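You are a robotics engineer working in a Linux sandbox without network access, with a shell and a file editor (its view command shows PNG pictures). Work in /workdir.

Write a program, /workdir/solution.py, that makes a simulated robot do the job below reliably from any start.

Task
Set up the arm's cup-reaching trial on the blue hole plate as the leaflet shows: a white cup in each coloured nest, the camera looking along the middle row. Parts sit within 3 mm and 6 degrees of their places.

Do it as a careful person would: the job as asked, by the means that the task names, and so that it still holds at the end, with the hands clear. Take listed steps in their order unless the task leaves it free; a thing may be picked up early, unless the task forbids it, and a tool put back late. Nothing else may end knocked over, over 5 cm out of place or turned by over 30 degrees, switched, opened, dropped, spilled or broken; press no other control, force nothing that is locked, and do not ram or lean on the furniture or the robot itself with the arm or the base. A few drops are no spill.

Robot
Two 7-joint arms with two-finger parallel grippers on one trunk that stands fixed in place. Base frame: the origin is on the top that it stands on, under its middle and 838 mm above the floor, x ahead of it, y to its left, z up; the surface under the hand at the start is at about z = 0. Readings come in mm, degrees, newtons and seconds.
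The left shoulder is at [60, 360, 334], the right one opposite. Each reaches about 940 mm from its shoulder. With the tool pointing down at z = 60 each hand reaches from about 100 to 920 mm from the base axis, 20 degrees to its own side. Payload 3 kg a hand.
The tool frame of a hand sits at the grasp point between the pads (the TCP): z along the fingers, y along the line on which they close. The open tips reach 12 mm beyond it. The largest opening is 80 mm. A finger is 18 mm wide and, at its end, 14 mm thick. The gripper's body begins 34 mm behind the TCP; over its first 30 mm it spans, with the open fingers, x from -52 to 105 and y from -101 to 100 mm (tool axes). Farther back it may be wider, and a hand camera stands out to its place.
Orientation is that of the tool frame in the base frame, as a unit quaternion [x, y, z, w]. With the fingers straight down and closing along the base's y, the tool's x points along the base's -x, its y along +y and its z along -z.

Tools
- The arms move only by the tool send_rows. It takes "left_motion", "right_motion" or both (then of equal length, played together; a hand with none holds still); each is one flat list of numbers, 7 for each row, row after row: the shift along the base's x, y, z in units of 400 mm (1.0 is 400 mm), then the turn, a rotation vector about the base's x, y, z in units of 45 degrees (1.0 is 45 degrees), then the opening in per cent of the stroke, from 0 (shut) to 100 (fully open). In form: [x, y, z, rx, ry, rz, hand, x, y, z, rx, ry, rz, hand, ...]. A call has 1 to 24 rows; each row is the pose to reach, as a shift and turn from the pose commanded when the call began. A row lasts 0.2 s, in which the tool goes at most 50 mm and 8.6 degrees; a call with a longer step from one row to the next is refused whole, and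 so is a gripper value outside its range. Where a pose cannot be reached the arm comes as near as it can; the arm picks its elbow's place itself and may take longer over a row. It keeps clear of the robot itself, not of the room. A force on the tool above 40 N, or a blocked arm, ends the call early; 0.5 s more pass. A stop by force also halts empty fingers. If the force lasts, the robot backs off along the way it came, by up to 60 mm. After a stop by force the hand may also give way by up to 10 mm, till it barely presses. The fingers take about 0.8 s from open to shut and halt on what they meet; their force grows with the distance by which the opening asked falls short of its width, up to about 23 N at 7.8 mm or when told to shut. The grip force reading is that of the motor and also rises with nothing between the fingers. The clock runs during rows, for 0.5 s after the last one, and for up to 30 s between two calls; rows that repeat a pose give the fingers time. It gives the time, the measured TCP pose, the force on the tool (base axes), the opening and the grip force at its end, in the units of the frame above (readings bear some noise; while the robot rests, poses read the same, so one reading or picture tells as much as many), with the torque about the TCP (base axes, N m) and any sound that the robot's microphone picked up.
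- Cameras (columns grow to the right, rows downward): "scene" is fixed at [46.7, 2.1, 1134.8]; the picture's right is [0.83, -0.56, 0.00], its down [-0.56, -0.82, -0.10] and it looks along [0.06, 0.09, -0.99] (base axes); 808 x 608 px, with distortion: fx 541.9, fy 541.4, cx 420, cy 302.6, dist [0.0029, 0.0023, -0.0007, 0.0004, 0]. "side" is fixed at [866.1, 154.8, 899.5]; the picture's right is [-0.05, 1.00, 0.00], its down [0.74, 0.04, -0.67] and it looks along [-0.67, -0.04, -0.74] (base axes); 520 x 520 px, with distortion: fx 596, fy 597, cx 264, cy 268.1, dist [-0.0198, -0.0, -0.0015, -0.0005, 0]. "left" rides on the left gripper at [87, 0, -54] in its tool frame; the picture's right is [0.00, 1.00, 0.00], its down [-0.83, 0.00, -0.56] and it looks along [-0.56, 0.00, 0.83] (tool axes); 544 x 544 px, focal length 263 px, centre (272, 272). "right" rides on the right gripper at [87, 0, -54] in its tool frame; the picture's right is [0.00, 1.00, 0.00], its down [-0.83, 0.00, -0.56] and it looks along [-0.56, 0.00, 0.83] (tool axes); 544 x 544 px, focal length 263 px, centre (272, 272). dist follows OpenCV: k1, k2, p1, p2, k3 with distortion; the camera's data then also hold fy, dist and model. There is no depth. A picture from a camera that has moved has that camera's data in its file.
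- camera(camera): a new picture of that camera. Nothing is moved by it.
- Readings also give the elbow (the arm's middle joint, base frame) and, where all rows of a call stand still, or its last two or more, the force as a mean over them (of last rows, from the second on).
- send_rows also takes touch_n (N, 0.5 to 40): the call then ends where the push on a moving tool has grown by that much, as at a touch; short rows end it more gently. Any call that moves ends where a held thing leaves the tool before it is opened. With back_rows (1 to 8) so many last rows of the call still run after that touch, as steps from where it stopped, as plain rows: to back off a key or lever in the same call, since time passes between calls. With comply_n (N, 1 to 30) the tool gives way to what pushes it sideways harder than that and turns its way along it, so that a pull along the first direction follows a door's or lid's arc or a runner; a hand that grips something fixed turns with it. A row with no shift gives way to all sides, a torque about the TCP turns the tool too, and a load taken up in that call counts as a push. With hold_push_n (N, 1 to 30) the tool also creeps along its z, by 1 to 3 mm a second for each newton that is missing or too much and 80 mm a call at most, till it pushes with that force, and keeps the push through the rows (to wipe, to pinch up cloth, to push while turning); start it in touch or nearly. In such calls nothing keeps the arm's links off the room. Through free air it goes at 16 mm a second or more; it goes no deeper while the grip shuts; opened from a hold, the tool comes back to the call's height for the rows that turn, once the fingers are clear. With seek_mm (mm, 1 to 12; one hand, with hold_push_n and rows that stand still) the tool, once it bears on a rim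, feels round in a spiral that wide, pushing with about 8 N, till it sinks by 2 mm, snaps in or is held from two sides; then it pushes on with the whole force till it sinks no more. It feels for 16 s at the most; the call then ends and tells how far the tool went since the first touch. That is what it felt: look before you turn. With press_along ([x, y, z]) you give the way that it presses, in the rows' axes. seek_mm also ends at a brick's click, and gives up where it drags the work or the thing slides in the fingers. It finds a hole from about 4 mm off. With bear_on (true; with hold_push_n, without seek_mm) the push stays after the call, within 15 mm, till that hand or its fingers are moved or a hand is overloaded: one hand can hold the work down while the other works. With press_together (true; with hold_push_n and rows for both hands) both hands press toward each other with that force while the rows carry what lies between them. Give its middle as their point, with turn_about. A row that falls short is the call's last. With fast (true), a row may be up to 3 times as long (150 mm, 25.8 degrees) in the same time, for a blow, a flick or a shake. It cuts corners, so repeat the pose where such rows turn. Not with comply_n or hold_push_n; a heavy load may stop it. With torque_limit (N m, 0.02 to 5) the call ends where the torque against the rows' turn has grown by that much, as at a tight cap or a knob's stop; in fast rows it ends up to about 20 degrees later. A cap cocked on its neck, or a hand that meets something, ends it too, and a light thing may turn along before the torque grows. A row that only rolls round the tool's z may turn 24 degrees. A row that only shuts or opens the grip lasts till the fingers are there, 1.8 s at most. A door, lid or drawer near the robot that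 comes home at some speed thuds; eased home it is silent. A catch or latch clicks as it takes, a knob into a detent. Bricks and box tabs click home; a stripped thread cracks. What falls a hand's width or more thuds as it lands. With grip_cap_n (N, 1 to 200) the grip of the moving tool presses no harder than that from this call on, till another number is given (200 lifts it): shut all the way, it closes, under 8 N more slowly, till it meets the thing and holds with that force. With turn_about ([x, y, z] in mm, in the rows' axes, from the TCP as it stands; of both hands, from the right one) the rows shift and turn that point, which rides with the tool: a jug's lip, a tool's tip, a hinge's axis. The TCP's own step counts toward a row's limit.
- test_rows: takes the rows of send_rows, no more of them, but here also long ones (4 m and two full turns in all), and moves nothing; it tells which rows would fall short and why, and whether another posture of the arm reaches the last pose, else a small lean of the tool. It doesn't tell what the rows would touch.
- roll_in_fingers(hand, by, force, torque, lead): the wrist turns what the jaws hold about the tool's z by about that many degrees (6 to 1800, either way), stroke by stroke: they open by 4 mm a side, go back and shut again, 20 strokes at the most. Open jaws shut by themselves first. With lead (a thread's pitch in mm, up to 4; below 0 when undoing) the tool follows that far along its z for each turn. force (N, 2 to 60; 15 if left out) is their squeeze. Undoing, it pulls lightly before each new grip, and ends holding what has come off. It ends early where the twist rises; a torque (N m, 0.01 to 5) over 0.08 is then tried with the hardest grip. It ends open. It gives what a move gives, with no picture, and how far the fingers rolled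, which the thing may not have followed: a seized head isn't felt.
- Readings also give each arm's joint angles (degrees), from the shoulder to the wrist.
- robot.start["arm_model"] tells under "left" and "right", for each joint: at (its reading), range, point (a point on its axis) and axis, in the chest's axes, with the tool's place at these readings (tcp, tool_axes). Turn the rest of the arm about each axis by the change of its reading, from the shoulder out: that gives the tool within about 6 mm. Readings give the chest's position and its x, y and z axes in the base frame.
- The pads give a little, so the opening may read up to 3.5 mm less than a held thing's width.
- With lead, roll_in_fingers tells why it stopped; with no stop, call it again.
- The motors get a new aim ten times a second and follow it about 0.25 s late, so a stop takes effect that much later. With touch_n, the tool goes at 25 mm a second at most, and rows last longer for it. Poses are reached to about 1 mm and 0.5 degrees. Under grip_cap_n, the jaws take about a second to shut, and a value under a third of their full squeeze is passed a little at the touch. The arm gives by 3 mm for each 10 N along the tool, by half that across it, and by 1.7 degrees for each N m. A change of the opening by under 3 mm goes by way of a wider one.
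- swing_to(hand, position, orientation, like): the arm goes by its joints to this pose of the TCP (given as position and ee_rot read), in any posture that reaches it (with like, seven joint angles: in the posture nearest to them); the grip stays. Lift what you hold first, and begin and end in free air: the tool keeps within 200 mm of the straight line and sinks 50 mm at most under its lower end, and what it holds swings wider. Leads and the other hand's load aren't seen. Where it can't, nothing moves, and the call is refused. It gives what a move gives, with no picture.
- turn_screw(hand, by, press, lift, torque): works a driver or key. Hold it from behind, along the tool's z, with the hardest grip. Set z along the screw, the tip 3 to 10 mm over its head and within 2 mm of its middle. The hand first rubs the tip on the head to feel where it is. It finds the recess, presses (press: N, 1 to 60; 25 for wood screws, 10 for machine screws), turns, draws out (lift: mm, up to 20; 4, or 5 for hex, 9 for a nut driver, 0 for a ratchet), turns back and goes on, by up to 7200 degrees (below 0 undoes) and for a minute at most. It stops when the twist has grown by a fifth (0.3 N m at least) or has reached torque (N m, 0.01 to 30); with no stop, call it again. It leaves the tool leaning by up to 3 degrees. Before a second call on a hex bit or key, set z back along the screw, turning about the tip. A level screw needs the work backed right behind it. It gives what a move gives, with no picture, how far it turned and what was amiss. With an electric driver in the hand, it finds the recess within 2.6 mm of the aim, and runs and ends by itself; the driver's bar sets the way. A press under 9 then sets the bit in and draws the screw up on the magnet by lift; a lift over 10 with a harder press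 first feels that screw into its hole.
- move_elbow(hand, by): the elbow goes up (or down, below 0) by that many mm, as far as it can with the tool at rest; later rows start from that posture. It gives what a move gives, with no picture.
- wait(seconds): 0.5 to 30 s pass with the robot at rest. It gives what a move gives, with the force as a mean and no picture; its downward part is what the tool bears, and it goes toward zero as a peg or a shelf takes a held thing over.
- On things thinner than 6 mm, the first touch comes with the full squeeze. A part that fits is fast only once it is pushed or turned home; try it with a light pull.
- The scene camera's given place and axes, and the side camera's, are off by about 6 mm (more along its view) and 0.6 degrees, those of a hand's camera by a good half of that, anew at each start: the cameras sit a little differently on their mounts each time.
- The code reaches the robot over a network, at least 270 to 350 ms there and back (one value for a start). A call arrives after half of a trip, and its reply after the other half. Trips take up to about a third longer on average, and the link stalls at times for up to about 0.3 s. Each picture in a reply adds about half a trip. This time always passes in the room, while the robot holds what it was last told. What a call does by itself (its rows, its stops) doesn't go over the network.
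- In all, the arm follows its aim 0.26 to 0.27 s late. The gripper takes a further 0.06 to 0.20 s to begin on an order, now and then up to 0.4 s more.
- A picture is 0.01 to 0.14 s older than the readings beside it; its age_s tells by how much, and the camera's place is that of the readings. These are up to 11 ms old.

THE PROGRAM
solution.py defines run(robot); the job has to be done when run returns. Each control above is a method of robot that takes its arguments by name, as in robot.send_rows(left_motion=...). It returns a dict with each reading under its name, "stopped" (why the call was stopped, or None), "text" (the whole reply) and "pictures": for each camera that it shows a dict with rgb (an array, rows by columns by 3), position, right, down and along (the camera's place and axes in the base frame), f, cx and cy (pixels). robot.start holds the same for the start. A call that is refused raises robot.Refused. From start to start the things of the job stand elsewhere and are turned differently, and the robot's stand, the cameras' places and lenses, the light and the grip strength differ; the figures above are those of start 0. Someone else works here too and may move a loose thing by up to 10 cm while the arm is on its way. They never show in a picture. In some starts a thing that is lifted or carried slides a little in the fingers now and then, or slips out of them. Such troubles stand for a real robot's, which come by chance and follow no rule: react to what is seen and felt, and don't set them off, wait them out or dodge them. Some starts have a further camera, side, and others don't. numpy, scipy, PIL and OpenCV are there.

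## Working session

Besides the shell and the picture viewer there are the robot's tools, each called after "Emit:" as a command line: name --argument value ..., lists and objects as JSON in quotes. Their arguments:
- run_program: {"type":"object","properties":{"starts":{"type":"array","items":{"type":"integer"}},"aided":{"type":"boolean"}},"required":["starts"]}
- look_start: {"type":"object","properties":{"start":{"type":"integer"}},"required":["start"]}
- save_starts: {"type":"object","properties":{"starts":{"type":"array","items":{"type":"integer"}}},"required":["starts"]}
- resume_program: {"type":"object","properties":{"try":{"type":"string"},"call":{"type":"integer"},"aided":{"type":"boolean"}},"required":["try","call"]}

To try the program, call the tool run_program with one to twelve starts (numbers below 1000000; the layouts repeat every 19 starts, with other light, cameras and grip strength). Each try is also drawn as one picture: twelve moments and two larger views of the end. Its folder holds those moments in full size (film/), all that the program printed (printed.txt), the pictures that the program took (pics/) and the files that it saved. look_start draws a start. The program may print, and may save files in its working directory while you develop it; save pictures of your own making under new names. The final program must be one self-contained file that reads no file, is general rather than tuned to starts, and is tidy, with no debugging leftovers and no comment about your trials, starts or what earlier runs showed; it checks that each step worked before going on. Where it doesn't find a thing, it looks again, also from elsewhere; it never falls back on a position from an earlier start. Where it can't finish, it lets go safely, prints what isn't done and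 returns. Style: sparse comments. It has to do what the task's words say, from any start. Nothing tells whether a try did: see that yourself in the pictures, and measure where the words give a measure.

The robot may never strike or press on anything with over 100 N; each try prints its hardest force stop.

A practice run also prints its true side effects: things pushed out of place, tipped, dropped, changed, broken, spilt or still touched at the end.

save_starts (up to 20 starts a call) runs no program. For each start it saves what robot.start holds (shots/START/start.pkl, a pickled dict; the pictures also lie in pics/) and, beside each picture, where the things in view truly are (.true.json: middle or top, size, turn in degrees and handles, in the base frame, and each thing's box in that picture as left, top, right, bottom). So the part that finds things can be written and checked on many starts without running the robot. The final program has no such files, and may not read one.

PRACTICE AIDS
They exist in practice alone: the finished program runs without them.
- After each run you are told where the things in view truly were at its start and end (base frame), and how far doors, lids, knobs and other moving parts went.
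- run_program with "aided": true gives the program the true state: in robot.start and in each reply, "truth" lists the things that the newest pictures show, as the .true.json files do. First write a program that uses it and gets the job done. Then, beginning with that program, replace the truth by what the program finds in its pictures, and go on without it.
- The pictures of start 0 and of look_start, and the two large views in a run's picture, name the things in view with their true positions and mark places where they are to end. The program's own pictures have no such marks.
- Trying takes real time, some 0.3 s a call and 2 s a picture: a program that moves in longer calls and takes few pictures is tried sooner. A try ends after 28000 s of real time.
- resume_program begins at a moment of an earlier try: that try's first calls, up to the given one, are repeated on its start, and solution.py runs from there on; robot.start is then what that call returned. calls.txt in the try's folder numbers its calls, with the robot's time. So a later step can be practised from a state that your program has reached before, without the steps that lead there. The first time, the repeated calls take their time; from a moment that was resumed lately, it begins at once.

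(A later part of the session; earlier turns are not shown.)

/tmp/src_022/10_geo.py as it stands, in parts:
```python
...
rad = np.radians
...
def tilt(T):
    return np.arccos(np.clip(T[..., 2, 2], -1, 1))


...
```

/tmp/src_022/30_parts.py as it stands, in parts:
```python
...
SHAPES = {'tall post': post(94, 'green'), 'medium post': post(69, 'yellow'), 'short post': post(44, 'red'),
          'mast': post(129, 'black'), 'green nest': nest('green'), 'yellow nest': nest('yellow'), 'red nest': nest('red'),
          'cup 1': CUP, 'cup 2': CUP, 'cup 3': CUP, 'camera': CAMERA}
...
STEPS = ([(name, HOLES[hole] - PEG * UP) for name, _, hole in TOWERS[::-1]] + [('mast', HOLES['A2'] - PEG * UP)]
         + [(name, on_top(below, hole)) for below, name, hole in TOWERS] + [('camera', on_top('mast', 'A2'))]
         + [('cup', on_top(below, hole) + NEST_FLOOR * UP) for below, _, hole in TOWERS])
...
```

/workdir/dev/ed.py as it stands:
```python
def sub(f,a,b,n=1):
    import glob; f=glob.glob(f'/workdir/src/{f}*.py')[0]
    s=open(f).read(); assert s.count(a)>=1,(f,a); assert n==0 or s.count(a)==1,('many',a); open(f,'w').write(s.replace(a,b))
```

```bash
cd /workdir/dev; export OMP_NUM_THREADS=1 OPENBLAS_NUM_THREADS=1; python3 v16.py '01[5-8]_*' '02*'; cat ../src/30_parts.py
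```

```text
s/015_start9 37 err [ 2. -1.] seat err [-0.1 -0.1] lowered [ 0.5 -0.9 -0.8] found [ 0.46  1.8  -0.    0.  ] pitch 0.0 inhand [0.  0.7 0. ]
s/015_start9 40 err [2. 0.] seat err [-0.2  0. ] lowered [ 0.6  0.1 -0.3] found [0.54 1.9  0.2  0.  ] pitch 0.0 inhand [-0.   0.4  0. ]
s/016_start6 50 err [1. 2.] seat err [0.2 0.1] lowered [-0.4  1.2 -0.2] found [0.63 0.3  1.7  0.  ] pitch 10.0 inhand [ 0.   0.4 -0. ]
s/016_start8 40 err [ 1. -2.] seat err [ 0.1 -0.2] lowered [ 1.  -1.3 -0.5] found [ 0.59  1.1  -1.2   0.  ] pitch 0.0 inhand [-0.   0.1 -0. ]
s/016_start8 46 err [ 1. -2.] seat err [ 0.1 -0.3] lowered [ 0.2 -1.  -0.1] found [ 0.65  0.6  -1.2   0.  ] pitch 0.0 inhand [-0.  0. -0.]
/017_start14 143 err [2. 0.] seat err [ 0.2 -0.1] lowered [ 0.5  0.9 -0.5] found [0.64 1.3  0.1  0.  ] pitch 10.0 inhand [-0.5  0.   0.3]
/017_start14 146 err [ 2. -1.] seat err [ 0.1 -0.1] lowered [ 0.4 -0.3 -0.4] found [ 0.54  0.7  -0.7   0.  ] pitch 10.0 inhand [-0.8 -0.   0.1]
018_start109 53 err [2. 1.] seat err [0.3 0.6] lowered [1.4 0.5 0.7] found [0.68 1.2  0.4  0.  ] pitch 10.0 inhand [-0.9  0.  -0.7]
023_start114 62 err [ 2. -1.] seat err [ 0.3 -0.1] lowered [ 0.5 -0.2 -0.2] found [ 0.65  1.2  -0.8   0.  ] pitch 10.0 inhand [-0.  -0.   4.1]
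024_start144 75 err [-2. -1.] seat err [-0.6  0.4] lowered [-0.6 -0.3 -0.3] found [ 0.63 -1.5  -0.4   0.  ] pitch 10.0 inhand [-0.3  0.   0.5]
025_start163 70 err [2. 0.] seat err [-0.1 -0.4] lowered [ 0.9  0.3 -0.1] found [0.63 1.8  0.   0.  ] pitch 0.0 inhand [-0.5 -0.   0.1]
025_start165 46 err [-1.  2.] seat err [0.1 0.4] lowered [0.1 0.7 5.9] found [ 0.59 -0.5   0.9   0.  ] pitch 30.0 inhand [ 0.9  0.  -0.3]
120 err 0.81 seat 0.27 lowered 0.53 err-seat-low 0.75 err-seat-found 0.62 err-seat-mean 0.58
[27 60 21  0  3  9]


# ---------------------------------------------------------------- the things

DECK, PEG = 18., 14.
PAINTED, ANY, BARE = 1, 0, -1
HOLES = {f'{column}{row}': np.array([55. * (row - 2), 55. * (2 - k), DECK])
         for k, column in enumerate('ABCDE') for row in (1, 2, 3)}
ALL_HOLES = np.array(list(HOLES.values()) + [(x, y, DECK) for x in (-105, -35, 35, 105) for y in (-225, 225)])


def around(r, z, angle):
    return np.stack(np.broadcast_arrays(r * np.cos(angle), r * np.sin(angle), z), -1)


class Shape:
    """A turned body. Its profile lists (radius, height, coat of the next stretch), from the foot's middle round."""

    def __init__(self, paint, profile, rods, grips=(), rests=(), anchor=None):
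        self.paint, self.rods, self.grips, self.rests = paint, rods, grips, rests
        self.peg = PEG if profile[:4] == PEG_PROFILE else 0.
        self.corners = corners = np.array([point[:2] for point in profile], float)
        coats = np.array([point[2] for point in profile[:-1]])
        self.length, self.radius = corners[:, 1].max(), corners[:, 0].max()
        self.middle = np.array([0, 0, self.length / 2])
        steps = np.diff(corners, axis=0)
        normals = unit(steps[:, ::-1] * (1, -1))
        inside = cv2.fillPoly(np.zeros((700, 160), np.uint8), [np.int32(corners * 5 + (0, 10))], 1)
        self.inside = cv2.erode(inside, np.ones((5, 5), np.uint8)) > 0
        self.stretches = [(*(corners[k] + steps[k] * (j + .5) / n), *normals[k], k) for k in range(len(steps))
                          for n in [max(1, round(np.linalg.norm(steps[k]) / 3))] for j in range(n)]
        r, z, nr, nz, k = self.stretches = np.array(self.stretches).T
        angle = np.arange(5 * len(r)) * 2.4
        r, z, nr, nz, k = np.repeat(self.stretches, 5, 1)
        self.skin, self.skin_normals, self.coats = around(r, z, angle), around(nr, nz, angle), coats[k.astype(int)]
        rings = [(*corners[k], 2 * np.pi * j / n, *normals[k - 1], *normals[k],
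                  normals[k - 1] @ normals[k] < .6 or coats[k - 1] * coats[k] < 0)
                 for k in range(1, len(steps)) for n in [int(1.5 * corners[k, 0])] for j in range(n)]
        r, z, angle, nr0, nz0, nr1, nz1, crease = np.array(rings).T
        self.rings, self.ring_ways = around(r, z, angle), around(1, 0, angle + np.pi / 2)
        self.ring_faces, self.creases = np.stack([around(nr0, nz0, angle), around(nr1, nz1, angle)]), crease > 0
        self.balls = np.c_[np.vstack([self.rings[::4], self.skin[::4]]), np.zeros(len(self.rings[::4]) + len(self.skin[::4]))]
        self.anchor = anchor or self.middle[2]

    def solids(self, T):
        return [rod(*size, T) for size in self.rods]

    def in_sight(self, points, eye):
        ray = points[:, None] + unit(eye - points)[:, None] * np.arange(1, 70, 1.2)[:, None]
        row, column = np.int32(ray[..., 2] * 5 + 10.5), np.int32(np.hypot(ray[..., 0], ray[..., 1]) * 5 + .5)
        return ~self.inside[row.clip(0, 699), column.clip(0, 159)].any(1)

    def outline(self, eye):
        """What an eye in the shape's frame sees: edge points, their directions, painted points and bare points."""
        facing = (self.ring_faces * (eye - self.rings)).sum(-1) > 0
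        ring = self.creases | (facing[0] != facing[1])
        r, z, nr, nz, _ = self.stretches[:, self.stretches[2] > .05]
        cosine = (r - nz * (eye[2] - z) / nr) / (np.hypot(*eye[:2]) + 1e-6)
        r, z, nr, nz, cosine = np.array([r, z, nr, nz, cosine])[:, np.abs(cosine) < 1]
        angles = np.arctan2(eye[1], eye[0]) + np.outer((1, -1), np.arccos(cosine))
        points = np.vstack([self.rings[ring], *around(r, z, angles)])
        ways = np.vstack([self.ring_ways[ring], *around(-nz, nr, angles)])
        seen = self.in_sight(points, eye)
        face = ((self.skin_normals * unit(eye - self.skin)).sum(-1) > .25) & (self.coats != ANY)
        face[face] = self.in_sight(self.skin[face], eye)
        return points[seen], ways[seen], self.skin[face & (self.coats == PAINTED)], self.skin[face & (self.coats == BARE)]


class Leaflet:
    """The leaflet's stand, known by its edges, its printed grid and its blue drawings; the origin is under its face."""
    face = spin(1, rad(-60))
    paint, middle, radius = 'blue', spot(face, (150, 0, 0)), 150
    across = np.array([(u, y, 0) for u in (6, 101, 189, 276) for y in range(-195, 200, 15)], float)
    upward = np.array([(u, y, 0) for y in (-210, -67, 67, 210) for u in range(15, 300, 15)], float)
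    balls = carry(face, np.vstack([across, upward]))
    ways = carry(face, np.repeat([(0., 1, 0), (1, 0, 0)], (len(across), len(upward)), 0))
    drawings = carry(face, np.array([(u + du, y + dy, 0.) for u, y in ((44, -128), (233, 132), (40, -8))
                                     for du in (-8, 8) for dy in (-22, 22)]))

    def outline(self, eye):
        return self.balls, self.ways, self.drawings, self.drawings[:0]

    def solids(self, T):
        return [box((0, -212, -60), (308, 212, 2), T @ self.face), box((60, -212, 0), (200, 212, 100), T),
                box((120, -212, 0), (200, 212, 230), T)]


PEG_PROFILE = [(0, 0, ANY), (4, 0, ANY), (5.9, 2, ANY), (5.9, PEG, ANY)]


def coated(coat, *corners):
    return [(r, z, coat) for r, z in corners]


def post(length, paint):
    banded = paint != 'black'
    body = (coated(BARE, (13, PEG)) + coated(PAINTED, (13, 16.8)) + coated(BARE, (13, 26), (13, length)) if banded
            else coated(PAINTED, (13, PEG), (13, length)))
    return Shape(paint, PEG_PROFILE + body + coated(ANY, (6.2, length), (6.2, length - 16), (0, length - 16)),
                 [(6, 0, PEG), (13, PEG, length)], [(26, PEG, length)],
                 [(0, length / 2), (90, 13), (180, length / 2)], 21 if banded else None)


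def nest(paint):
    return Shape(paint, PEG_PROFILE + coated(PAINTED, (26, PEG), (26, 29), (23, 29), (22.3, 20), (0, 20)),
                 [(6, 0, PEG), (26, PEG, 29)], [(52, PEG, 29), (12, 0, PEG)], [(0, 14.5), (34, 14.5), (90, 26), (180, 14.5)], 21)


CUP = Shape('white', coated(PAINTED, (0, 0), (18.8, 0), (26.8, 50)) + coated(ANY, (23.7, 50), (17, 3.5), (0, 3.5)),
            [(22, 0, 18), (24.5, 18, 34), (26.5, 34, 50)], [(52, 28, 50), (44, 2, 26)], [(0, 25), (81, 22.5), (180, 25)])
CAMERA = Shape('white', PEG_PROFILE + coated(PAINTED, (21, PEG), (22.8, 15.5), (22.8, 29.2), (15, 32), (15, 35), (20.2, 43),
                                             (20.2, 64.8), (18.5, 67.5), (12, 74.5), (6, 76.7), (0, 77.2)),
               [(6, 0, PEG), (22.8, PEG, 30), (20.2, 30, 70), (13, 70, 77)], [(45.6, 15, 30), (40.4, 44, 64)],
               [(0, 38.5), (59, 29), (78, 24), (93, 21)], 55)
LENS = Shape('black', coated(ANY, (0, 15)) + coated(PAINTED, (10.9, 15), (10.9, 28.1), (0, 28.1)), [(11.5, 15, 29.5)])
BLOB = Shape('white', coated(PAINTED, *[(22 * np.sin(a), 22 - 22 * np.cos(a)) for a in np.linspace(0, np.pi, 9)]), [])
LENS_MOUNT = pose((0, 0, 55), turn(0, np.pi / 2))
LEAFLET = Leaflet()
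SHAPES = {'tall post': post(94, 'green'), 'medium post': post(69, 'yellow'), 'short post': post(44, 'red'),
          'mast': post(129, 'black'), 'green nest': nest('green'), 'yellow nest': nest('yellow'), 'red nest': nest('red'),
          'cup 1': CUP, 'cup 2': CUP, 'cup 3': CUP, 'camera': CAMERA}
TOWERS = [('short post', 'red nest', 'D1'), ('medium post', 'yellow nest', 'C3'), ('tall post', 'green nest', 'E3')]
NEST_FLOOR = 20


def on_top(name, hole):
    return HOLES[hole] + (SHAPES[name].length - 2 * PEG) * UP


# The leaflet's steps in order: the kind of part, and the place of its foot on the plate.
STEPS = ([(name, HOLES[hole] - PEG * UP) for name, _, hole in TOWERS[::-1]] + [('mast', HOLES['A2'] - PEG * UP)]
         + [(name, on_top(below, hole)) for below, name, hole in TOWERS] + [('camera', on_top('mast', 'A2'))]
         + [('cup', on_top(below, hole) + NEST_FLOOR * UP) for below, _, hole in TOWERS])


def fittings(plate):
    """The plate and the two rails with their tabs, and the table's rim."""
    return ([box((-80, -135, 0), (80, 135, DECK), plate), box((-12, -158, 0), (12, 158, 5), plate)]
            + [box((-reach, y - 16, 0), (reach, y + 16, top), plate) for y in (-225, 225) for reach, top in ((125, DECK), (147, 5))]
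            + [box((-460, y, 0), (900, y + 100, 9), plate) for y in (-580, 420)] + [box((-460, -580, 0), (-360, 520, 9), plate)])


def fixtures(plate):
    """The table, which comes first, its fittings, and the robot's trunk."""
    return [box((-900, -900, -200), (900, 900, 0), plate)] + fittings(plate) + TRUNK


def walls(plate, ahead=385):
    """The cell's frame and its camera's foot behind the leaflet, the bench to the left, and the bounds to either side."""
    return [box((ahead, -900, 0), (900, 900, 1500), plate), box((345, 220, 0), (900, 430, 60), plate),
            box((-900, 560, 0), (900, 1200, 190), plate), box((-900, 730, 0), (900, 1200, 1500), plate),
            box((-900, -1200, 0), (900, -745, 1500), plate)]
```

```bash
cd /workdir/dev; python3 - <<'E'
from ed import sub
sub('50',"""            if (name.startswith(STEPS[step][0]) and np.linalg.norm(shift) < 2.6 and tilt(T) < rad(4)
                    and (name != 'camera' or abs(twist[2]) < rad(3.25))):""","""            centred = np.linalg.norm(shift) < (2.6 if SHAPES[name].peg else 2.1) and tilt(T) < rad(4)
            if name.startswith(STEPS[step][0]) and centred and (name != 'camera' or abs(twist[2]) < rad(3.25)):""")
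E
cat ../src/10_geo.py
```

```text
"""Builds the cup-reaching trial on the hole plate, step by step as the leaflet shows. Units: mm, radians."""
import collections
import contextlib
import functools
import heapq
import itertools

import cv2
import numpy as np
from scipy.optimize import least_squares
from scipy.spatial.transform import Rotation as Rot

rad = np.radians
UP = np.array([0., 0., 1.])


def unit(v):
    return v / (np.linalg.norm(v, axis=-1, keepdims=True) + 1e-12)


def turn(axis, angle):
    angle = np.asarray(angle, float)
    R = np.zeros(angle.shape + (3, 3))
    i, j = (axis + 1) % 3, (axis + 2) % 3
    R[..., axis, axis] = 1
    R[..., i, i] = R[..., j, j] = np.cos(angle)
    R[..., j, i] = np.sin(angle)
    R[..., i, j] = -np.sin(angle)
    return R


def pose(p=(0, 0, 0), R=np.eye(3)):
    p = np.asarray(p, float)
    T = np.zeros(np.broadcast_shapes(p.shape[:-1], R.shape[:-2]) + (4, 4))
    T[..., :3, :3], T[..., :3, 3], T[..., 3, 3] = R, p, 1
    return T


def spin(axis, angle):
    return pose(R=turn(axis, angle))


def carry(T, points):
    return points @ np.swapaxes(T[..., :3, :3], -1, -2) + T[..., None, :3, 3]


def spot(T, point):
    return T[..., :3, :3] @ np.asarray(point, float) + T[..., :3, 3]


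def raised(T, height):
    return pose(np.multiply.outer(height, UP)) @ T


def backed(T, distance):
    return T @ pose(np.multiply.outer(distance, -UP))


def gap(A, B):
    return B[:3, 3] - A[:3, 3], Rot.from_matrix(B[:3, :3] @ A[:3, :3].T).as_rotvec()


def blend(A, B, shares):
    shift, twist = gap(A, B)
    return pose(A[:3, 3] + np.outer(shares, shift), Rot.from_rotvec(np.outer(shares, twist)).as_matrix() @ A[:3, :3])


def tilt(T):
    return np.arccos(np.clip(T[..., 2, 2], -1, 1))


def pointing_down(yaw, pitch=0.):
    return turn(2, yaw) @ turn(1, np.pi - np.asarray(pitch))


def box(low, high, T=np.eye(4)):
    return T @ pose(np.add(low, high) / 2), np.subtract(high, low) / 2


def rod(radius, z0, z1, T=np.eye(4)):
    return T @ pose((0, 0, (z0 + z1) / 2)), np.array([radius, (z1 - z0) / 2])


def ball(radius, centre):
    return pose(centre), np.array([radius])


def distance(solids, points, within=100.):
    """Signed distance from each point to the nearest box, rod or ball, exact up to `within`."""
    flat = np.ascontiguousarray(points.reshape(-1, 3).T, np.float32)
    best = np.full(flat.shape[1], within, np.float32)
    low, high = flat.min(1), flat.max(1)
    for T, half in solids:
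        if np.linalg.norm(np.clip(T[:3, 3], low, high) - T[:3, 3]) > np.linalg.norm(half) + within:
            continue
        local = np.abs(T[:3, :3].T.astype(np.float32) @ (flat - T[:3, 3:].astype(np.float32)))
        if len(half) < 3:
            round_axes = 4 - len(half)
            local = np.vstack([np.sqrt((local[:round_axes] ** 2).sum(0)), local[round_axes:]])
        local -= half[:, None].astype(np.float32)
        np.minimum(best, np.sqrt((np.maximum(local, 0) ** 2).sum(0)) + np.minimum(local.max(0), 0), out=best)
    return best.reshape(points.shape[:-1])


# ---------------------------------------------------------------- the robot's build

SIDE = {'left': 1, 'right': -1}
OTHER = {'left': 'right', 'right': 'left'}
PARKED = rad([-22, -33, 0, 118, 0, 95, -22])
LOW = rad([-164, -99, -164, 38, -164, -14, -209])
HIGH = rad([164, 99, 164, 174, 164, 179, 119])
LINKS = np.array([(0, 0, 0), (0, 0, 316), (82.5, 0, 0), (-82.5, 0, 384), (0, 0, 0), (-88, 0, 0), (0, 0, 207)])
LINK_BALLS = {
    1: [(0, -68, 0, 62), (0, 0, 0, 62), (0, 68, 0, 62), (0, 35, 70, 62), (0, 0, 130, 60)],
    2: [(0, 0, -130, 60), (25, 20, -70, 60), (82.5, 55, 0, 58), (82.5, 0, 0, 58), (82.5, -55, 0, 58)],
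    3: [(-45, -30, 45, 60), (-82.5, 0, 105, 60)],
    4: [(0, 0, -225, 58), (0, 35, -185, 48), (0, 72, -135, 36), (0, 82, -90, 36), (0, 78, -45, 44), (0, 72, 0, 56)],
    5: [(0, 10, 0, 52), (-45, 5, 0, 48), (-88, 0, -55, 48), (-88, 0, -10, 48), (-88, 0, 30, 46)],
}
ARM_RADII = np.concatenate([np.array(balls, float)[:, 3] for balls in LINK_BALLS.values()])
UPPER_ARM, FREE_ARM, FOREARM, WRIST = slice(0, 7), slice(5, None), slice(12, None), slice(16, None)
PALM = np.array(
    [(x, y, -46, 12) for x in (-9, 9) for y in np.linspace(-88, 88, 13)]
    + [(x, y, -38, 4) for x in (-15, 15) for y in (-96, 96)] + [(0, y, -78, 27) for y in np.linspace(-76, 76, 7)]
    + [(-41, y, z, 13) for y in (-6, 6) for z in (-56, -76)]
    + [(95, 0, -68, 23), (70, 0, -80, 10), (50, 0, -88, 10), (0, 0, -112, 40), (0, 0, -142, 46)]
    + [(0, y, -128, 30) for y in (-66, 66)])
FINGER = np.array([(x, y, z, 3) for x in (-6, 0, 6) for y in (3, 11.5) for z in (-4, 2.5, 9)]
                  + [(x, y, z, r) for x in (-4, 4) for y, z, r in ((15, -13, 6), (19, -21, 7), (21, -29, 7))])
FINGER_OUTLINES = [np.array([(x, y, z) for x in (-10, 10) for y, z in corners], float) for corners in (
    [(-1, 13), (15, 13), (19, -9), (-1, -9)], [(3, -8), (19, -8), (30, -28), (30, -40), (6, -40)])]
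PALM_OUTLINE = np.array([(20, y, z) for y in (-110, 110) for z in (-30, -60)], float)
HAND_CAMERA = pose((87, 0, -54), np.array([[0, -.827, -.562], [1, 0, 0], [0, -.562, .827]]))
TRUNK = [rod(56, 0, 48), box((-105, -29, 45), (82, 29, 96)), rod(26, 0, 900, pose((-10, 0, 90), turn(1, -.19)))]


def hand_balls(width):
    finger = FINGER + (0, width / 2, 0, 0)
    return np.vstack([finger, finger * (1, -1, 1, 1), PALM])


def shoulder(hand):
    return np.array([60., 360 * SIDE[hand], 334])


def pedestal(hand):
    foot = pose(shoulder(hand) * (1, 1, 0))
    return [rod(62, 0, 300, foot), rod(76, 0, 60, foot), box((-155, -82, 0), (0, 82, 80), foot)]


def frames(hand, q):
    """The frame after each joint, and the tool's."""
    p, R, out = np.zeros(q.shape[:-1] + (3,)) + shoulder(hand), np.eye(3), []
    for k in range(7):
        R = R @ (turn(1, q[..., k]) if k % 2 else turn(2, -SIDE[hand] * q[..., k]))
        out.append(pose(p, R))
        p = p + R @ LINKS[k]
    return out + [pose(p, R)]


def arm_centres(hand, links):
    mirror = (1, -SIDE[hand], 1)
    return np.concatenate([carry(links[k], np.array(balls)[:, :3] * mirror) for k, balls in LINK_BALLS.items()], -2)


def limit_room(q):
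    return np.minimum(q - LOW, HIGH - q).min(-1)


def postures(hand, T):
    """Joint angles that give this tool pose, sampled along the last joint."""
    s = -SIDE[hand]
    q7 = np.linspace(LOW[6], HIGH[6], 132)
    F = T[:3, :3] @ turn(2, -s * q7)
    d = T[:3, 3] - 207 * F[..., 2] + 88 * F[..., 0] - shoulder(hand)
    e = np.einsum('nij,ni->nj', F, d)
    u, v = np.hypot(82.5, 316), np.hypot(82.5, 384)
    with np.errstate(invalid='ignore'):
        q4 = np.arccos(((d * d).sum(-1) - u * u - v * v) / (2 * u * v)) + np.arcsin(82.5 / u) + np.arcsin(82.5 / v)
        a = 82.5 * np.cos(q4) - 316 * np.sin(q4) - 82.5
        b = 82.5 * np.sin(q4) + 316 * np.cos(q4) + 384
        first = np.arcsin(-e[:, 1] / a)
    out = []
    for q5 in (first, np.pi - first):
        q6 = np.arctan2(a * np.cos(q5), b) - np.arctan2(e[:, 0], e[:, 2])
        M = F @ turn(1, -q6) @ turn(2, -q5) @ turn(1, -q4)
        for flip in (1, -1):
            q1 = np.arctan2(flip * M[:, 1, 2], flip * M[:, 0, 2])
            q2 = flip * np.arccos(np.clip(M[:, 2, 2], -1, 1))
            q3 = np.arctan2(flip * M[:, 2, 1], -flip * M[:, 2, 0])
            out.append(np.stack([s * q1, q2, s * q3, q4, s * q5, q6, q7], -1))
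    middle = (LOW + HIGH) / 2
    q = (np.vstack(out) - middle + np.pi) % (2 * np.pi) - np.pi + middle
    return q[limit_room(q) > rad(2)]


def follow(hand, q, path):
    """The postures that the controller goes through along a path of tool poses, from each posture in q."""
    out = []
    for T in path:
        for _ in range(2):
            links = frames(hand, q)
            tool = links[7]
            axes = np.stack([links[k][:, :3, 1] if k % 2 else -SIDE[hand] * links[k][:, :3, 2] for k in range(7)], 1)
            levers = tool[:, None, :3, 3] - np.stack([link[:, :3, 3] for link in links[:7]], 1)
            J = np.concatenate([np.cross(axes, levers), 300 * axes], 2)
            twist = np.cross(tool[:, :3, :3], T[:3, :3], axisa=1, axisb=0).sum(1) / 2
            error = np.concatenate([T[:3, 3] - tool[:, :3, 3], 300 * twist], 1)
            q = q + (J @ np.linalg.solve(np.swapaxes(J, 1, 2) @ J + 4 * np.eye(6), error[..., None]))[..., 0]
        out.append(np.where(np.linalg.norm(error, axis=1, keepdims=True) < 4, q, LOW - 1))
    return np.stack(out, 1)
```

```bash
cd /workdir; cat src/60_plan.py; cat dev/devlog.py; cat dev/s2.sh
```

```text
# ---------------------------------------------------------------- choosing a grasp

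STANDOFF, LIFT, RUN_UP = 70., 60., 7.
EASY = 4.5
PUSH_GRID, BLOCKED = level_grid(np.arange(-200, 201, 10), np.arange(-200, 201, 10), 0), 99.
SPINS = spin(2, rad(np.arange(0, 360, 15)))
PARKED_ARM = {hand: arm_solids(hand, PARKED, ARMS_APART) for hand in SIDE}
Grasp = collections.namedtuple('Grasp', 'cost hold width key places place_costs')
Plan = collections.namedtuple('Plan', 'cost hand hold width opening entry')
NO_PLAN = Plan(np.inf, *[None] * 5)


def body_room(shape, holds, balls):
    """How far the hand stays from the part's own turned body."""
    points = carry(holds, balls[:, :3])
    across = np.hypot(points[..., 0], points[..., 1])[..., None] - shape.stretches[0]
    return (np.hypot(across, points[..., 2:] - shape.stretches[1]).min(-1) - balls[:, 3]).min(-1)


@functools.cache
def grips(shape):
    """Ways to hold the shape, by width: tool poses in its frame that close along its y, their pitches and costs."""
    out = []
    for width, low, high in shape.grips:
        deep = [high - 26] * (high - low > 50)
        heights = [*np.linspace(low + 4, high - 4, 2 + int((high - low) / 9)), *deep]
        pitch, height, back = np.array(list(itertools.product(range(-170, 181, 10), heights, (0, 4, 7)))).T
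        holds = pose(np.outer(height, UP), pointing_down(0, rad(pitch))) @ pose(np.outer(-back, UP))
        line = carry(np.linalg.inv(holds), np.outer(np.arange(low + .5, high), UP))
        overlap = ((np.abs(line[..., 0]) < 8) & (line[..., 2] > -6) & (line[..., 2] < 10.5)).sum(1)
        usable = ((overlap >= 7) & (body_room(shape, holds, hand_balls(width + 2)) > -.5) & (body_room(shape, holds, PALM) > 6)
                  & ((back == 0) | (np.abs(pitch) > 25)))
        shallow = ((14 - high + height).clip(0) + 7 * (height > max(deep, default=high))) * (np.abs(pitch) < 35)
        cost = 2.5 * (1 - overlap / 16).clip(0) + .015 * back ** 2 + .012 * np.abs(height - shape.middle[2]) + .06 * shallow
        out.append((width, holds[usable], pitch[usable], cost[usable]))
    return out


def hand_costs(tools, opening, solids, wanted=True, steepest=rad(86), margin=2.):
    """The cost of having the hand at each tool pose, with its straight ways back and up. The table is solids[0]."""
    balls = hand_balls(opening)
    lean = np.arccos(np.clip(-tools[..., 2, 2], -1, 1))
    live = (lean < steepest) & wanted
    low, room = np.zeros(live.shape), np.full(live.shape, 20.)
    if live.any():
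        low[live] = ball_room(solids[:1], tools[live], balls)
    live &= low > margin + .4
    for move, length in [(backed, 0.)] + [(move, length) for length in (15., 35., 65.) for move in (backed, raised)]:
        if live.any():
            room[live] = np.minimum(room[live], ball_room(solids[1:], move(tools[live], length), balls, 62) - .04 * length)
            live &= room > margin
    return np.where(live, (lean / rad(45)) ** 2 + 3 * (1 - room / 12).clip(0) ** 2 + (1 - low / 8).clip(0), np.inf)


def station(hand, T, solids, near, way_in):
    """The cost and the posture from which the arm goes straight in to T, and can leave back or up."""
    paths = {move: move(T, np.linspace(0, length, 4)) for move, length in ((backed, STANDOFF), (raised, LIFT))}
    if ball_room(PARKED_ARM[OTHER[hand]], np.concatenate(list(paths.values())), PALM).min() < 10:
        return np.inf, None
    Q, solids = postures(hand, T), solids + PARKED_ARM[OTHER[hand]]
    costs = awkwardness(Q) + .2 * swing_time(Q, near)
    order = np.argsort(costs)[:180:3]
    order = order[arm_room(hand, Q[order], solids) > 0] if len(order) else order
    if not len(order):
        return np.inf, None
    order = order[np.unique(np.linspace(0, 1, 7) ** 2 * (len(order) - 1) // 1).astype(int)]
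    ways = {move: follow(hand, Q[order], path[1:]) for move, path in paths.items()}
    passed = np.concatenate(list(ways.values()), 1)
    jerk = np.max([np.abs(np.diff(way, axis=1, prepend=Q[order, None])).max((1, 2)) for way in ways.values()], 0)
    costs = costs[order] + .5 * awkwardness(passed).max(1) + 20 * (jerk - rad(9)).clip(0)
    costs[(arm_room(hand, passed, solids).min(1) < 0) | (jerk > rad(16))] = np.inf
    return costs.min(), ways[way_in][costs.argmin(), -1]


def cheapest(known_costs, further_cost, patience):
    """The best of options whose further costs are slow to work out: its cost, its index and what came with it."""
    best, left = (np.inf, None, None), 8 * patience
    for k in np.argsort(known_costs):
        if known_costs[k] >= best[0] - .4 or left == 0:
            break
        cost, result = further_cost(k)
        left -= 1
        if known_costs[k] + cost < best[0]:
            best, left = (known_costs[k] + cost, k, result), patience
    return best


def best_station(hand, tools, costs, solids, near, way_in):
    return cheapest(costs, lambda k: station(hand, tools[k], solids, near, way_in), 12)


def level_spin(T):
    """The turn about a part's axis that brings its y level."""
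    return spin(2, np.arctan2(T[2, 1], T[2, 0]) if tilt(T) > .05 else 0.)


def grasp_options(name, T, targets, solids, spare, steepest):
    """Grasps that leave the hand room at T and at a target. A single target is keyed: its heading counts."""
    keyed, spins, options = len(targets) == 1, level_spin(T) @ SPINS, []
    lens = lens_solids(name, T)
    for width, holds, pitches, hold_costs in grips(SHAPES[name]):
        picks, places = T @ spins @ holds[:, None], (targets @ spins if keyed else targets) @ holds[:, None]
        wanted = (-places[..., 2, 2] > np.cos(steepest)).any(1, keepdims=True) & (ball_room(lens, picks, hand_balls(width)) > 3)
        pick_costs = hand_costs(picks, width + spare, solids + lens, wanted, steepest) + hold_costs[:, None]
        pick_costs += .3 * (1 + picks[..., :3, 0] @ T[:3, 1]) * bool(lens)
        wanted = np.isfinite(pick_costs) if keyed else np.isfinite(pick_costs).any(1, keepdims=True)
        place_costs = hand_costs(places, width + spare, solids, wanted, steepest)
        costs = pick_costs + (place_costs if keyed else place_costs.min(1, keepdims=True))
        for pitch, j in itertools.product(np.unique(pitches), range(len(spins))):
            k = np.where(pitches == pitch, costs[:, j], np.inf).argmin()
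            ends = slice(j, j + 1) if keyed else slice(None)
            if pitches[k] == pitch and costs[k, j] < np.inf:
                options.append(Grasp(costs[k, j], spins[j] @ holds[k], width, (width, k, j * keyed), places[k, ends],
                                     place_costs[k, ends] - place_costs[k, ends].min()))
    return options


def plan_move(name, T, targets, solids, postures_now, failures):
    """The best grasp that takes a part from T to one of the target poses."""
    def setback(tool):
        """A change of arms costs a little, and a grasp like one that has failed costs much."""
        failed = [gap(tool, other) for other_hand, other in failures if other_hand == hand]
        return (.6 * (np.abs(postures_now[hand] - PARKED).max() < .1)
                + sum(3 * np.exp(-3 * twist @ twist - shift @ shift / 2000) for shift, twist in failed))

    def arm_cost(k):
        grasp = grasps[k]
        if placing.get(grasp.key) == np.inf:
            return np.inf, None
        cost, entry = station(hand, T @ grasp.hold, solids, postures_now[hand], backed)
        if cost < np.inf and grasp.key not in placing:
            placing[grasp.key] = best_station(hand, grasp.places, grasp.place_costs, solids, entry, raised)[0]
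        return cost + placing.get(grasp.key, 0), entry

    best = NO_PLAN
    for spare, steepest, surcharge, good_enough in ((14, 35, 0, 3.5), (14, 86, 0, 6), (8, 86, 1.2, np.inf)):
        grasps = grasp_options(name, T, targets, solids, spare, rad(steepest))
        for hand in SIDE:
            placing, known = {}, np.array([surcharge + grasp.cost + setback(T @ grasp.hold) for grasp in grasps])
            cost, k, entry = cheapest(np.where(known < best.cost - .4, known, np.inf), arm_cost, 40)
            if cost < best.cost:
                best = Plan(cost, hand, grasps[k].hold, grasps[k].width, grasps[k].width + spare, entry)
        if best.cost < good_enough:
            break
    return best


def lift_cost(name, T, solids):
    """How hard it is for a hand to take a part straight up from where it is; under EASY it has fair room."""
    if ball_room(solids, raised(T, np.arange(PEG + 2, 120, 8)), part_balls(name)).min() < 1:
        return np.inf
    return min((grasp.cost for grasp in grasp_options(name, T, np.array([T, T]), solids, 12, rad(75))), default=np.inf)


def way_out(name, T, solids):
    """For each shift of a part on PUSH_GRID: how far it then is from an easy grasp; BLOCKED where it cannot lie."""
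    shape, balls, shifts = SHAPES[name], part_balls(name), pose(PUSH_GRID)
    below = spot(T, shape.middle) * (1, 1, 0) + (carry(T, balls[:, :3])[:, 2].min() - 4) * UP
    free = (ball_room(solids, shifts @ raised(T, 2.), balls) > -1.5) & (distance(solids, below + PUSH_GRID) < 0)
    elsewhere, costs = free & (np.linalg.norm(PUSH_GRID, axis=2) > 25), np.full(free.shape, BLOCKED - 1)
    for width, holds, _, _ in grips(shape):
        tools = (T @ level_spin(T) @ SPINS[:, None] @ holds).reshape(-1, 4, 4)
        tools = tools[hand_costs(tools, width + 14, solids[:1], steepest=rad(35)) < np.inf]
        for tool in np.random.default_rng(0).permutation(tools)[:50]:
            costs = np.minimum(costs, 2 * hand_costs(shifts @ tool, width + 14, solids, elsewhere))
    for _ in range(len(PUSH_GRID)):
        costs = np.where(free, np.minimum(costs, cv2.erode(costs, np.ones((3, 3))) + .5), BLOCKED)
    return costs


def pushing_poses(name, T, way):
    """Tool poses that have the closed fingertips just behind a part that is to go this way."""
    points, body, fingers = carry(T, part_balls(name)[:, :3]), part_solids(name, T), hand_balls(0)[:-len(PALM)]
    low, high = points.min(0), points.max(0)
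    leans = [np.eye(3)] + [turn(2, a) @ turn(1, b) @ turn(2, -a) for a in rad(np.arange(0, 360, 45)) for b in rad([15, 30, 45])]
    turns = np.array(leans)[:, None] @ pointing_down(np.arctan2(way[1], way[0]) + rad([0, 90, 180, 270]))
    tools = backed(pose((low + high) * (.5, .5, 0), turns.reshape(-1, 3, 3)), 9.)
    heights = [z for z in (low[2] + 4, low[2] + 9, DECK + 2.4, low[2] + 28) if low[2] < z < spot(T, SHAPES[name].middle)[2] + 8]
    tools = raised(tools, np.subtract.outer(heights, carry(tools, fingers[:, :3])[..., 2].min(1) - 3)).reshape(-1, 4, 4)
    run_up = pose(np.outer(np.arange(-100, 0, 2), way))
    touching = ball_room(body, run_up[:, None] @ tools, fingers) < 0
    tools = run_up[touching.argmax(0)] @ tools
    return pose(-RUN_UP * way) @ tools[touching.any(0) & (ball_room(body, tools, PALM) > 8)]


def plan_push(name, T, solids, postures_now):
    """A push with the fingertips that brings a part nearer to the open: hand, entry posture, first pose, stroke."""
    headings = rad(np.arange(0, 360, 15))
    shifts = around(np.c_[[30., 55., 85., 120.]], 0, headings).reshape(-1, 3)
    cells = np.int32((np.multiply.outer(np.linspace(.1, 1, 10), shifts) - PUSH_GRID[0, 0]) / 10 + .5)
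    passed = way_out(name, T, solids)[cells[..., 0], cells[..., 1]]
    slant = np.abs(unit(shifts) @ T[:3, 2] * np.cross(unit(shifts), T[:3, 2])[:, 2])
    ranks = np.where(passed.max(0) < BLOCKED, passed[-1] + np.linalg.norm(shifts, axis=1) * (.01 + .04 * slant), np.inf)
    for shift in shifts[np.argsort(ranks)[:min(40, np.isfinite(ranks).sum())]]:
        starts, stroke = pushing_poses(name, T, unit(shift)), shift + RUN_UP * unit(shift)
        costs = hand_costs(starts, 0, solids + part_solids(name, T)) + .04 * starts[:, 2, 3]
        for share in np.linspace(.2, 1, 5):
            costs += hand_costs(pose(share * stroke) @ starts, 0, solids, np.isfinite(costs)) / 5
        options = {hand: best_station(hand, starts, costs, solids, postures_now[hand], backed) for hand in SIDE}
        for hand, (_, k, entry) in sorted(options.items(), key=lambda option: option[1][0]):
            if k is not None:
                way = np.concatenate([backed(starts[k], np.arange(STANDOFF, 0, -15)), blend(starts[k], pose(stroke) @ starts[k], np.linspace(0, 1, 9))])
                if arm_room(hand, follow(hand, entry[None], way), solids + PARKED_ARM[OTHER[hand]]).min() > 0:
                    return hand, entry, starts[k], stroke


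def roomiest(places, rooms, least, count, apart):
    chosen = []
    while len(chosen) < count and rooms.max() > least:
        chosen.append(places[rooms.argmax()])
        rooms = np.where(np.linalg.norm(places - chosen[-1], axis=1) < apart, 0, rooms)
    return pose(np.reshape(chosen, (-1, 1, 3)))


def standing_places(name, world):
    """Upright poses well clear of the other parts and of the trial to be: in a spare hole, or for a cup on the table."""
    shape, others = SHAPES[name], world.clutter(name) + world.trial()
    places = carry(world.plate, ALL_HOLES - PEG * UP) if shape.peg else world.open_ground(shape.radius + 3)
    rooms = distance(others, places + 20 * UP, 130) - .05 * np.linalg.norm(places - world.plate[:3, 3], axis=1)
    return (roomiest(places, rooms, shape.radius, 10, 50) @ SPINS[::2]).reshape(-1, 4, 4)


def lying_places(name, world, T, for_long, lean=90):
    """Targets in which a part rests in the open, leaning about so much; the trial camera keeps its lens as it is in T."""
    shape = SHAPES[name]
    lean, height = min(shape.rests, key=lambda rest: abs(rest[0] - lean))
    rest, rolls = pose(height * UP, turn(1, rad(lean))) @ pose(-shape.middle), SPINS[::2 if lean == 180 else 12]
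    if name == 'camera':
        rest, rolls = rest @ level_spin(rest) @ level_spin(T).T, SPINS[:1]
        rest = raised(rest, -carry(rest, part_balls(name)[:, :3])[:, 2].min())
    places = world.open_ground(np.hypot(shape.middle[2] * .7, shape.radius) + 3)
    rooms = distance(world.clutter(name) + world.trial() * for_long, places + 10 * UP, 170)
    rooms = rooms + places[:, 2] - .1 * np.linalg.norm(places - world.plate[:3, 3], axis=1)
    return [place[0] @ SPINS[(3 * k + j) % 24] @ rest @ rolls for k in (0, 2, 6, 4, 1, 7, 3, 5)
            for j, place in enumerate(roomiest(places, rooms, shape.middle[2] + 15, 4, 110))]

import builtins, pickle, time
np.set_printoptions(suppress=True, precision=2, linewidth=200)
_LOG, _FILE, _SWINGS = [], open('log.txt', 'w'), []
def print(*a):
    builtins.print(*a, file=_FILE, flush=True)
    if str(a[0]).startswith(('Giving', 'Not done', 'The trial', 'cpu')): builtins.print(*a)
def DEV_LOG(job, arm, view, reply):
    w = job.world
    _LOG.append(dict(hand=arm.hand, q=arm.q, tool=arm.tool, width=arm.width, other_q=job.arms[OTHER[arm.hand]].q, mount=w.mounts[arm.hand], plate=w.plate,
                     leaflet=w.leaflet, parts=dict(w.parts), held=w.held, grip=job.grip, t=arm.t, truth=reply.get('truth')))
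    print('   picture', len(_LOG) - 1, None if w.plate is None else w.plate[:3, 3].round(2), w.mounts[arm.hand][:3, 3].round(1))
def DEV_SAVE(job):
    pickle.dump(_LOG, open('log.pkl', 'wb')); print('cpu', round(time.process_time()))
#!/bin/bash
# very short account: moves and troubles
for d in /workdir/runs/$1; do echo "== $(basename $d)"; python3 - $d <<'PY'
import sys,re
out='';pic=0
for l in open(sys.argv[1]+'/log.txt'):
    l=l.rstrip()
    if l.startswith('   picture'): pic=int(l.split()[1])
    if l.startswith('MOVE'):
        m=re.match(r'MOVE (.*) (left|right) (\S+) to \[(.*?)\] (\d+) hold \[.*\] (\S+)',l); out+=f" | {m[1].replace(' ','')[:9]} {m[2][0]}{m[3]}>{','.join(x.rstrip('.') for x in m[4].split())} p{float(m[6]):.0f}"
    elif l.startswith('PUSH'): out+=' | '+re.sub(r'\s+',' ',l.replace('.',''))
    elif 'lowered' in l:
        z=float(l.split()[-1].strip('[]') or l.split()[-2]); out+=f' L{z}' if abs(z)>2.5 else ''
    elif 'lens check' in l: out+=' lens'+l.strip(' ]').split()[-1]
    elif 'seek' in l: out+=' SEEK'
    elif l.startswith('found') and out: out+=' {'+re.sub(r'\s+',' ',re.sub(r'\.\d\b|\.(?=[ \]])','',l[6:]))+f' #{pic}}}'
    elif l.startswith(('dropped','cpu')): pass
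    elif not l.startswith((' ','found','again')): out+='\n  ! '+l[:90]+f' #{pic}'
o=[]
for x in out.split('\n'):
    if x not in o[-4:]: o.append(x)
print('\n'.join(o))
PY
done
```

```bash
cd /workdir/dev; cat sim.py; cat simall.sh; awk 'length>130 && !/#DEV$/ {print FILENAME": "FNR": "length}' ../src/*.py | wc -l;  awk 'length>120 && !/#DEV$/' ../src/*.py | wc -l
```

```text
"""planner-level simulation: perfect perception, kinematic robot.  sim.py layouts... | sim.py drop seed n"""
from data import *
from mock import Mock
import builtins
G=globals(); import data
VERB=[0]
def quiet(*a):
    s=' '.join(map(str,a))
    if VERB[0]>1 or (VERB[0] and not s.startswith('  ')): builtins.print(s)
    elif not s.startswith(('  ','MOVE','PUSH','The trial')): NOTES.append(s)
data.print=quiet; NOTES=[]
data.DEV_SAVE=lambda j:None
data.fit_in_hand=lambda name,tool,grip,view,solids:grip
data.fit_lens=lambda T,*a:(T,1.)
class Sim(Job):
    def picture(s,arm): return None
    def survey(s):
        s.sweep(0); s.unsure=False
        if s.world.plate is None: s.world.plate,s.world.leaflet,s.world.parts=s.truth
    def check(s,name): return s.world.parts[name]
    def push(s,name,hand,entry,start,stroke):
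        Job.push(s,name,hand,entry,start,stroke); s.moves.append(f'PUSH-{name[0]+name.split()[-1][0]}:{hand[0]}{stroke[:2].round()}z{start[2,3]:.0f}l{180-np.degrees(tilt(start)):.0f}')
    def holding(s): return s.world.held is not None
    def lower(s,target,socket):
        s.arm.slide(target@np.linalg.inv(s.grip)); s.moves.append(f"{s.world.held[0]+s.world.held.split()[-1][0]}:{s.arm.hand[0]}{s.plan.cost:.1f}"+('' if any(np.linalg.norm(gap(target,x)[0])<1 for x in s.world.seats(s.world.held)) else f'*{np.degrees(tilt(target)):.0f}')); return 0.
def simulate(i,change=None,quick=False):
    r=Mock(data.__dict__,i); j=Sim(r); j.moves=[]; j.truth=list(pickle.load(open(f'/workdir/dev/w{i}.pkl','rb'))); j.truth[0][2,3]=0; NOTES.clear()
    if change: change(j)
    t0=time.time()
    if quick:
        j.sweep=lambda n:[]
        for h,a in j.arms.items(): r.q[h]=PARKED.copy()
        r.start=r.reply(); j.arms={h:Arm(r,h) for h in SIDE}; j.arm=j.arms['right']; j.rise=lambda *a:None
    try: j.build(); res='ok'
    except (Stuck,Trouble) as e: res='STUCK '+str(e)
    j.let_go()
    print(i,res,f'{r.t:.0f}s cpu {time.time()-t0:.0f}',' '.join(j.moves),NOTES,flush=True); return j
def fallen(name,lean,rng):
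    """everything else done (or, for parts with later steps, those left where they were); this part lies somewhere"""
    def change(j):
        W=World(); W.plate,W.leaflet,W.parts=j.truth; sh=SHAPES[name]; cups=iter(['cup 1','cup 2','cup 3'])
        order=[next(cups) if k=='cup' else k for k,_ in STEPS]; me=order.index(name)
        for k,n in enumerate(order[:me]): W.parts[n]=W.seat(k)
        h=dict(sh.rests)[lean]
        for _ in range(999):
            p=W.plate@pose((rng.uniform(-220,180),rng.uniform(-330,380),0))
            T=pose(p[:3,3]+h*UP,turn(2,rng.uniform(0,7))@turn(1,rad(lean))@turn(2,rng.uniform(0,7)))@pose(-sh.middle)
            B=part_balls(name)[:,:3]; T=raised(T,-carry(T,B)[:,2].min())
            if np.all(np.abs(spot(np.linalg.inv(W.plate),p[:3,3])[:2])<(60,115)): T=raised(T,18.)
            if distance(W.hiding(name),carry(T,B)).min()>-.5: break
        W.parts[name]=T; print(name,lean,spot(T,sh.middle).round(),end=' ')
        j.steps_left=lambda:[k for k in Job.steps_left(j) if k<=me]
    return change
def jittered(rng):
    """estimates a little off, and one loose part moved by up to 10 cm"""
    def change(j):
        W=World(); W.plate,W.leaflet,W.parts=j.truth
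        for n,T in W.parts.items():
            if T[2,3]<3 or tilt(T)>.1: W.parts[n]=nudged(T,spot(T,SHAPES[n].middle),np.r_[rng.normal(0,.7,2),0,0,0,rng.normal(0,2)])
        for _ in range(999):
            n=rng.choice(list(W.parts)); T=W.parts[n]
            if spot(T,SHAPES[n].middle)[2]>50 or (tilt(T)<.1 and T[2,3]>2): continue
            U=pose(around(rng.uniform(40,100),0,rng.uniform(0,7)))@T; m=spot(U,SHAPES[n].middle)
            if ball_room(W.hiding(n)[1:],U,part_balls(n))>8 and np.hypot(*m[:2])>120: W.parts[n]=U; print(n,m.round(),end=' '); break
    return change
def from_run(name,k=-1):
    def change(j):
        l=Run(name).L[k]; j.truth=[l['plate'],l['leaflet'],dict(l['parts'])]
    return change
if __name__=='__main__':
    a=sys.argv[1:]
    if a[0]=='-v': VERB[0]=1; a=a[1:]
    if a[0]=='drop':
        for seed in range(int(a[3]),int(a[4])):
            rng=np.random.default_rng(seed); simulate(seed%19,fallen(a[1],int(a[2]),rng),True)
    elif a[0]=='jitter':
        for seed in range(int(a[1]),int(a[2])): print(seed,end=' '); simulate(seed%19,jittered(np.random.default_rng(seed)),True)
    elif a[0]=='run': simulate(int(a[1].split('start')[1])%19,from_run(a[1],int(a[2])),True)
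    else:
        for i in map(int,a): simulate(i)
#!/bin/bash
cd /workdir/dev; export OMP_NUM_THREADS=1 OPENBLAS_NUM_THREADS=1
(timeout 1500 python3 sim.py 0 1 2 3 4 5 6 7 8 9 > /tmp/a.txt 2>&1 & timeout 1500 python3 sim.py 10 11 12 13 14 15 16 17 18 > /tmp/b.txt 2>&1; wait); cat /tmp/a.txt /tmp/b.txt | cut -c1-260
12
49
```

```bash
cd /workdir; cp -r src /tmp/src_025; awk 'length>120 && !/#DEV$/ {sub(/src\//,"",FILENAME); print substr(FILENAME,1,2)":"FNR":"$0}' src/*.py; python3 -m pyflakes --version; python3 -m black --version; python3 -m pycodestyle --version
```

```text
20:133:        vias = [follow(self.hand, q[None], raised(frames(self.hand, q)[7], np.arange(25., 301, 25)))[0, [0, 1, 3, 6, 11]]
20:165:                    total = cost + 1.5 + swing_time(nodes[i], nodes[j]) + np.linalg.norm(gap(tools[i], tools[j])[0]) / 200
30:42:        self.balls = np.c_[np.vstack([self.rings[::4], self.skin[::4]]), np.zeros(len(self.rings[::4]) + len(self.skin[::4]))]
30:66:        return points[seen], ways[seen], self.skin[face & (self.coats == PAINTED)], self.skin[face & (self.coats == BARE)]
30:106:                 [(6, 0, PEG), (26, PEG, 29)], [(52, PEG, 29), (12, 0, PEG)], [(0, 14.5), (34, 14.5), (90, 26), (180, 14.5)], 21)
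30:110:            [(22, 0, 18), (24.5, 18, 34), (26.5, 34, 50)], [(52, 28, 50), (44, 2, 26)], [(0, 25), (81, 22.5), (180, 25)])
30:111:CAMERA = Shape('white', PEG_PROFILE + coated(PAINTED, (21, PEG), (22.8, 15.5), (22.8, 29.2), (15, 32), (15, 35), (20.2, 43),
30:120:          'mast': post(129, 'black'), 'green nest': nest('green'), 'yellow nest': nest('yellow'), 'red nest': nest('red'),
30:139:            + [box((-reach, y - 16, 0), (reach, y + 16, top), plate) for y in (-225, 225) for reach, top in ((125, DECK), (147, 5))]
30:140:            + [box((-460, y, 0), (900, y + 100, 9), plate) for y in (-580, 420)] + [box((-460, -580, 0), (-360, 520, 9), plate)])
30:149:    """The cell's frame and its camera's foot behind the leaflet, the bench to the left, and the bounds to either side."""
40:85:        return values[:count].reshape(uv.shape[:-1] + image.shape[2:]) / np.float32(255 if image.dtype == np.uint8 else 4096)
40:137:        mounts = {hand: pose(m[:3], Rot.from_rotvec(m[3:] / 600).as_matrix()) for hand, m in zip(SIDE, x[3:].reshape(2, 6))}
45:22:        if np.linalg.norm(eye - middle) > 600 + shape.radius or view.sample(view.open, carry(T, shape.balls[:, :3])).mean() < .15:
45:57:        tally += weight * np.array([*edge_support(view, level, carry(poses, points), ways @ np.swapaxes(poses[:, :3, :3], 1, 2)),
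45:80:            scores = match(shape, seen, nudged(T, pivot, tries @ freedoms), level) - trust * ((strayed + tries) ** 2).sum(1)
45:96:    blue = np.concatenate([seen_share(views, 'blue', carry(some, LEAFLET.drawings)).mean(1) for some in np.array_split(poses, 8)])
45:106:    outlines = [shape.outline(shape.middle + 350 * np.array([np.sin(a), 0, np.cos(a)])) for a in rad(np.arange(.1, 181, 10))]
45:110:    return np.concatenate([ways, points - shape.middle, painted - shape.middle, bare - shape.middle], 1, dtype=np.float32)
45:143:            anchors = anchors[np.argsort(-rough_match(BLOB, pose(anchors - BLOB.middle), views))[:400]] if shape.paint == 'white' else anchors
45:145:        poses.append((pose(anchors[:, None], turn(2, headings) @ turn(1, rad(lean))) @ pose(-shape.anchor * UP)).reshape(-1, 4, 4))
45:152:        other = (np.linalg.norm(spot(poses, shape.middle) - spot(best, shape.middle), axis=1) > 16) | (poses[:, :3, 2] @ best[:3, 2] < .87)
50:37:    normals = carry(pose(R=mounts[:, :3, :3]), LENS.skin_normals * np.hypot(*LENS.skin[:, :2].T)[:, None]).reshape(-1, 3)
50:41:        area = (normals * unit(eye - points)).sum(-1).clip(0) * CAMERA.in_sight(points, eye) * in_plain_view(view, placed, solids)
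50:42:        total += view.weight(T[:3, 3]) * area * (view.sample(view.paints['black'], placed) - .4 * view.sample(view.open, placed))
50:74:        stand = LEAFLET.solids(self.leaflet) if self.leaflet is not None else [box((130, -400, 0), (500, 400, 268), self.plate)]
50:93:        return TRUNK + pedestal('left') + pedestal('right') + LEAFLET.solids(self.leaflet) + self.loose_solids(without) + berth
50:161:            fits.append(refine(shape, raised(T, drop * (abs(drop) < (7 if seat is None else 3))), self.views, solids, FLAT[:2], (1, 0)))
50:174:        sights = sum(weight * view.sample(view.open, carry(T, edge)).mean() for view, weight, edge, *_ in glimpses(shape, T, views, solids))
50:191:        """Checks the known parts in the last survey's pictures, top ones first, then looks for the others, plain ones first."""
50:201:                elif not alike(SHAPES[name], known, T, 3, rad(6)) or name == 'camera' and T[:3, 1] @ known[:3, 1] < np.cos(rad(4)):
50:224:        return (found, score) if alike(shape, T, found, 3, rad(5)) else refine(shape, found, [view], solids, freedoms, trust=.002)
60:33:        usable = ((overlap >= 7) & (body_room(shape, holds, hand_balls(width + 2)) > -.5) & (body_room(shape, holds, PALM) > 6)
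60:36:        cost = 2.5 * (1 - overlap / 16).clip(0) + .015 * back ** 2 + .012 * np.abs(height - shape.middle[2]) + .06 * shallow
60:52:            room[live] = np.minimum(room[live], ball_room(solids[1:], move(tools[live], length), balls, 62) - .04 * length)
60:105:        wanted = (-places[..., 2, 2] > np.cos(steepest)).any(1, keepdims=True) & (ball_room(lens, picks, hand_balls(width)) > 3)
60:177:    leans = [np.eye(3)] + [turn(2, a) @ turn(1, b) @ turn(2, -a) for a in rad(np.arange(0, 360, 45)) for b in rad([15, 30, 45])]
60:180:    heights = [z for z in (low[2] + 4, low[2] + 9, DECK + 2.4, low[2] + 28) if low[2] < z < spot(T, SHAPES[name].middle)[2] + 8]
60:204:                way = np.concatenate([backed(starts[k], np.arange(STANDOFF, 0, -15)), blend(starts[k], pose(stroke) @ starts[k], np.linspace(0, 1, 9))])
60:218:    """Upright poses well clear of the other parts and of the trial to be: in a spare hole, or for a cup on the table."""
60:226:    """Targets in which a part rests in the open, leaning about so much; the trial camera keeps its lens as it is in T."""
70:37:            free = arm_room(arm.hand, follow(arm.hand, arm.q[None], path)[0], walls(self.world.plate) if self.world.plate is not None else []) > -12
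70:98:        raise Stuck('I cannot find ' + ('the plate' if world.plate is None else ', '.join(world.missing()) or 'the leaflet'))
70:106:        gone = [other for other, (_, score) in tracks.items() if score is not None and score < GONE / (1 if other == name else 1.8)]
70:118:        yaws, pitches, backs = np.array(list(itertools.product(rad(np.arange(-60, 61, 15)), rad([0, 15, 30]), (60, 90)))).T
70:196:        costs += [sum(2 * np.exp(-3 * np.sum(gap(tool, other)[1] ** 2)) for _, other in self.failures) for tool in tools]
70:284:        return plan_move(name, T, targets, self.world.solids(name, *without), {hand: arm.q for hand, arm in self.arms.items()}, self.failures)
70:340:        return min(names, key=lambda name: (name not in world.tops(), np.linalg.norm(gap(world.parts[name], world.seat(step))[0])))
70:353:        tops = sorted((top for top in tops if top not in self.cleared), key=lambda top: (in_vain[top], top not in loose))
python3.13: No module named pyflakes
python3.13: No module named black
python3.13: No module named pycodestyle
```

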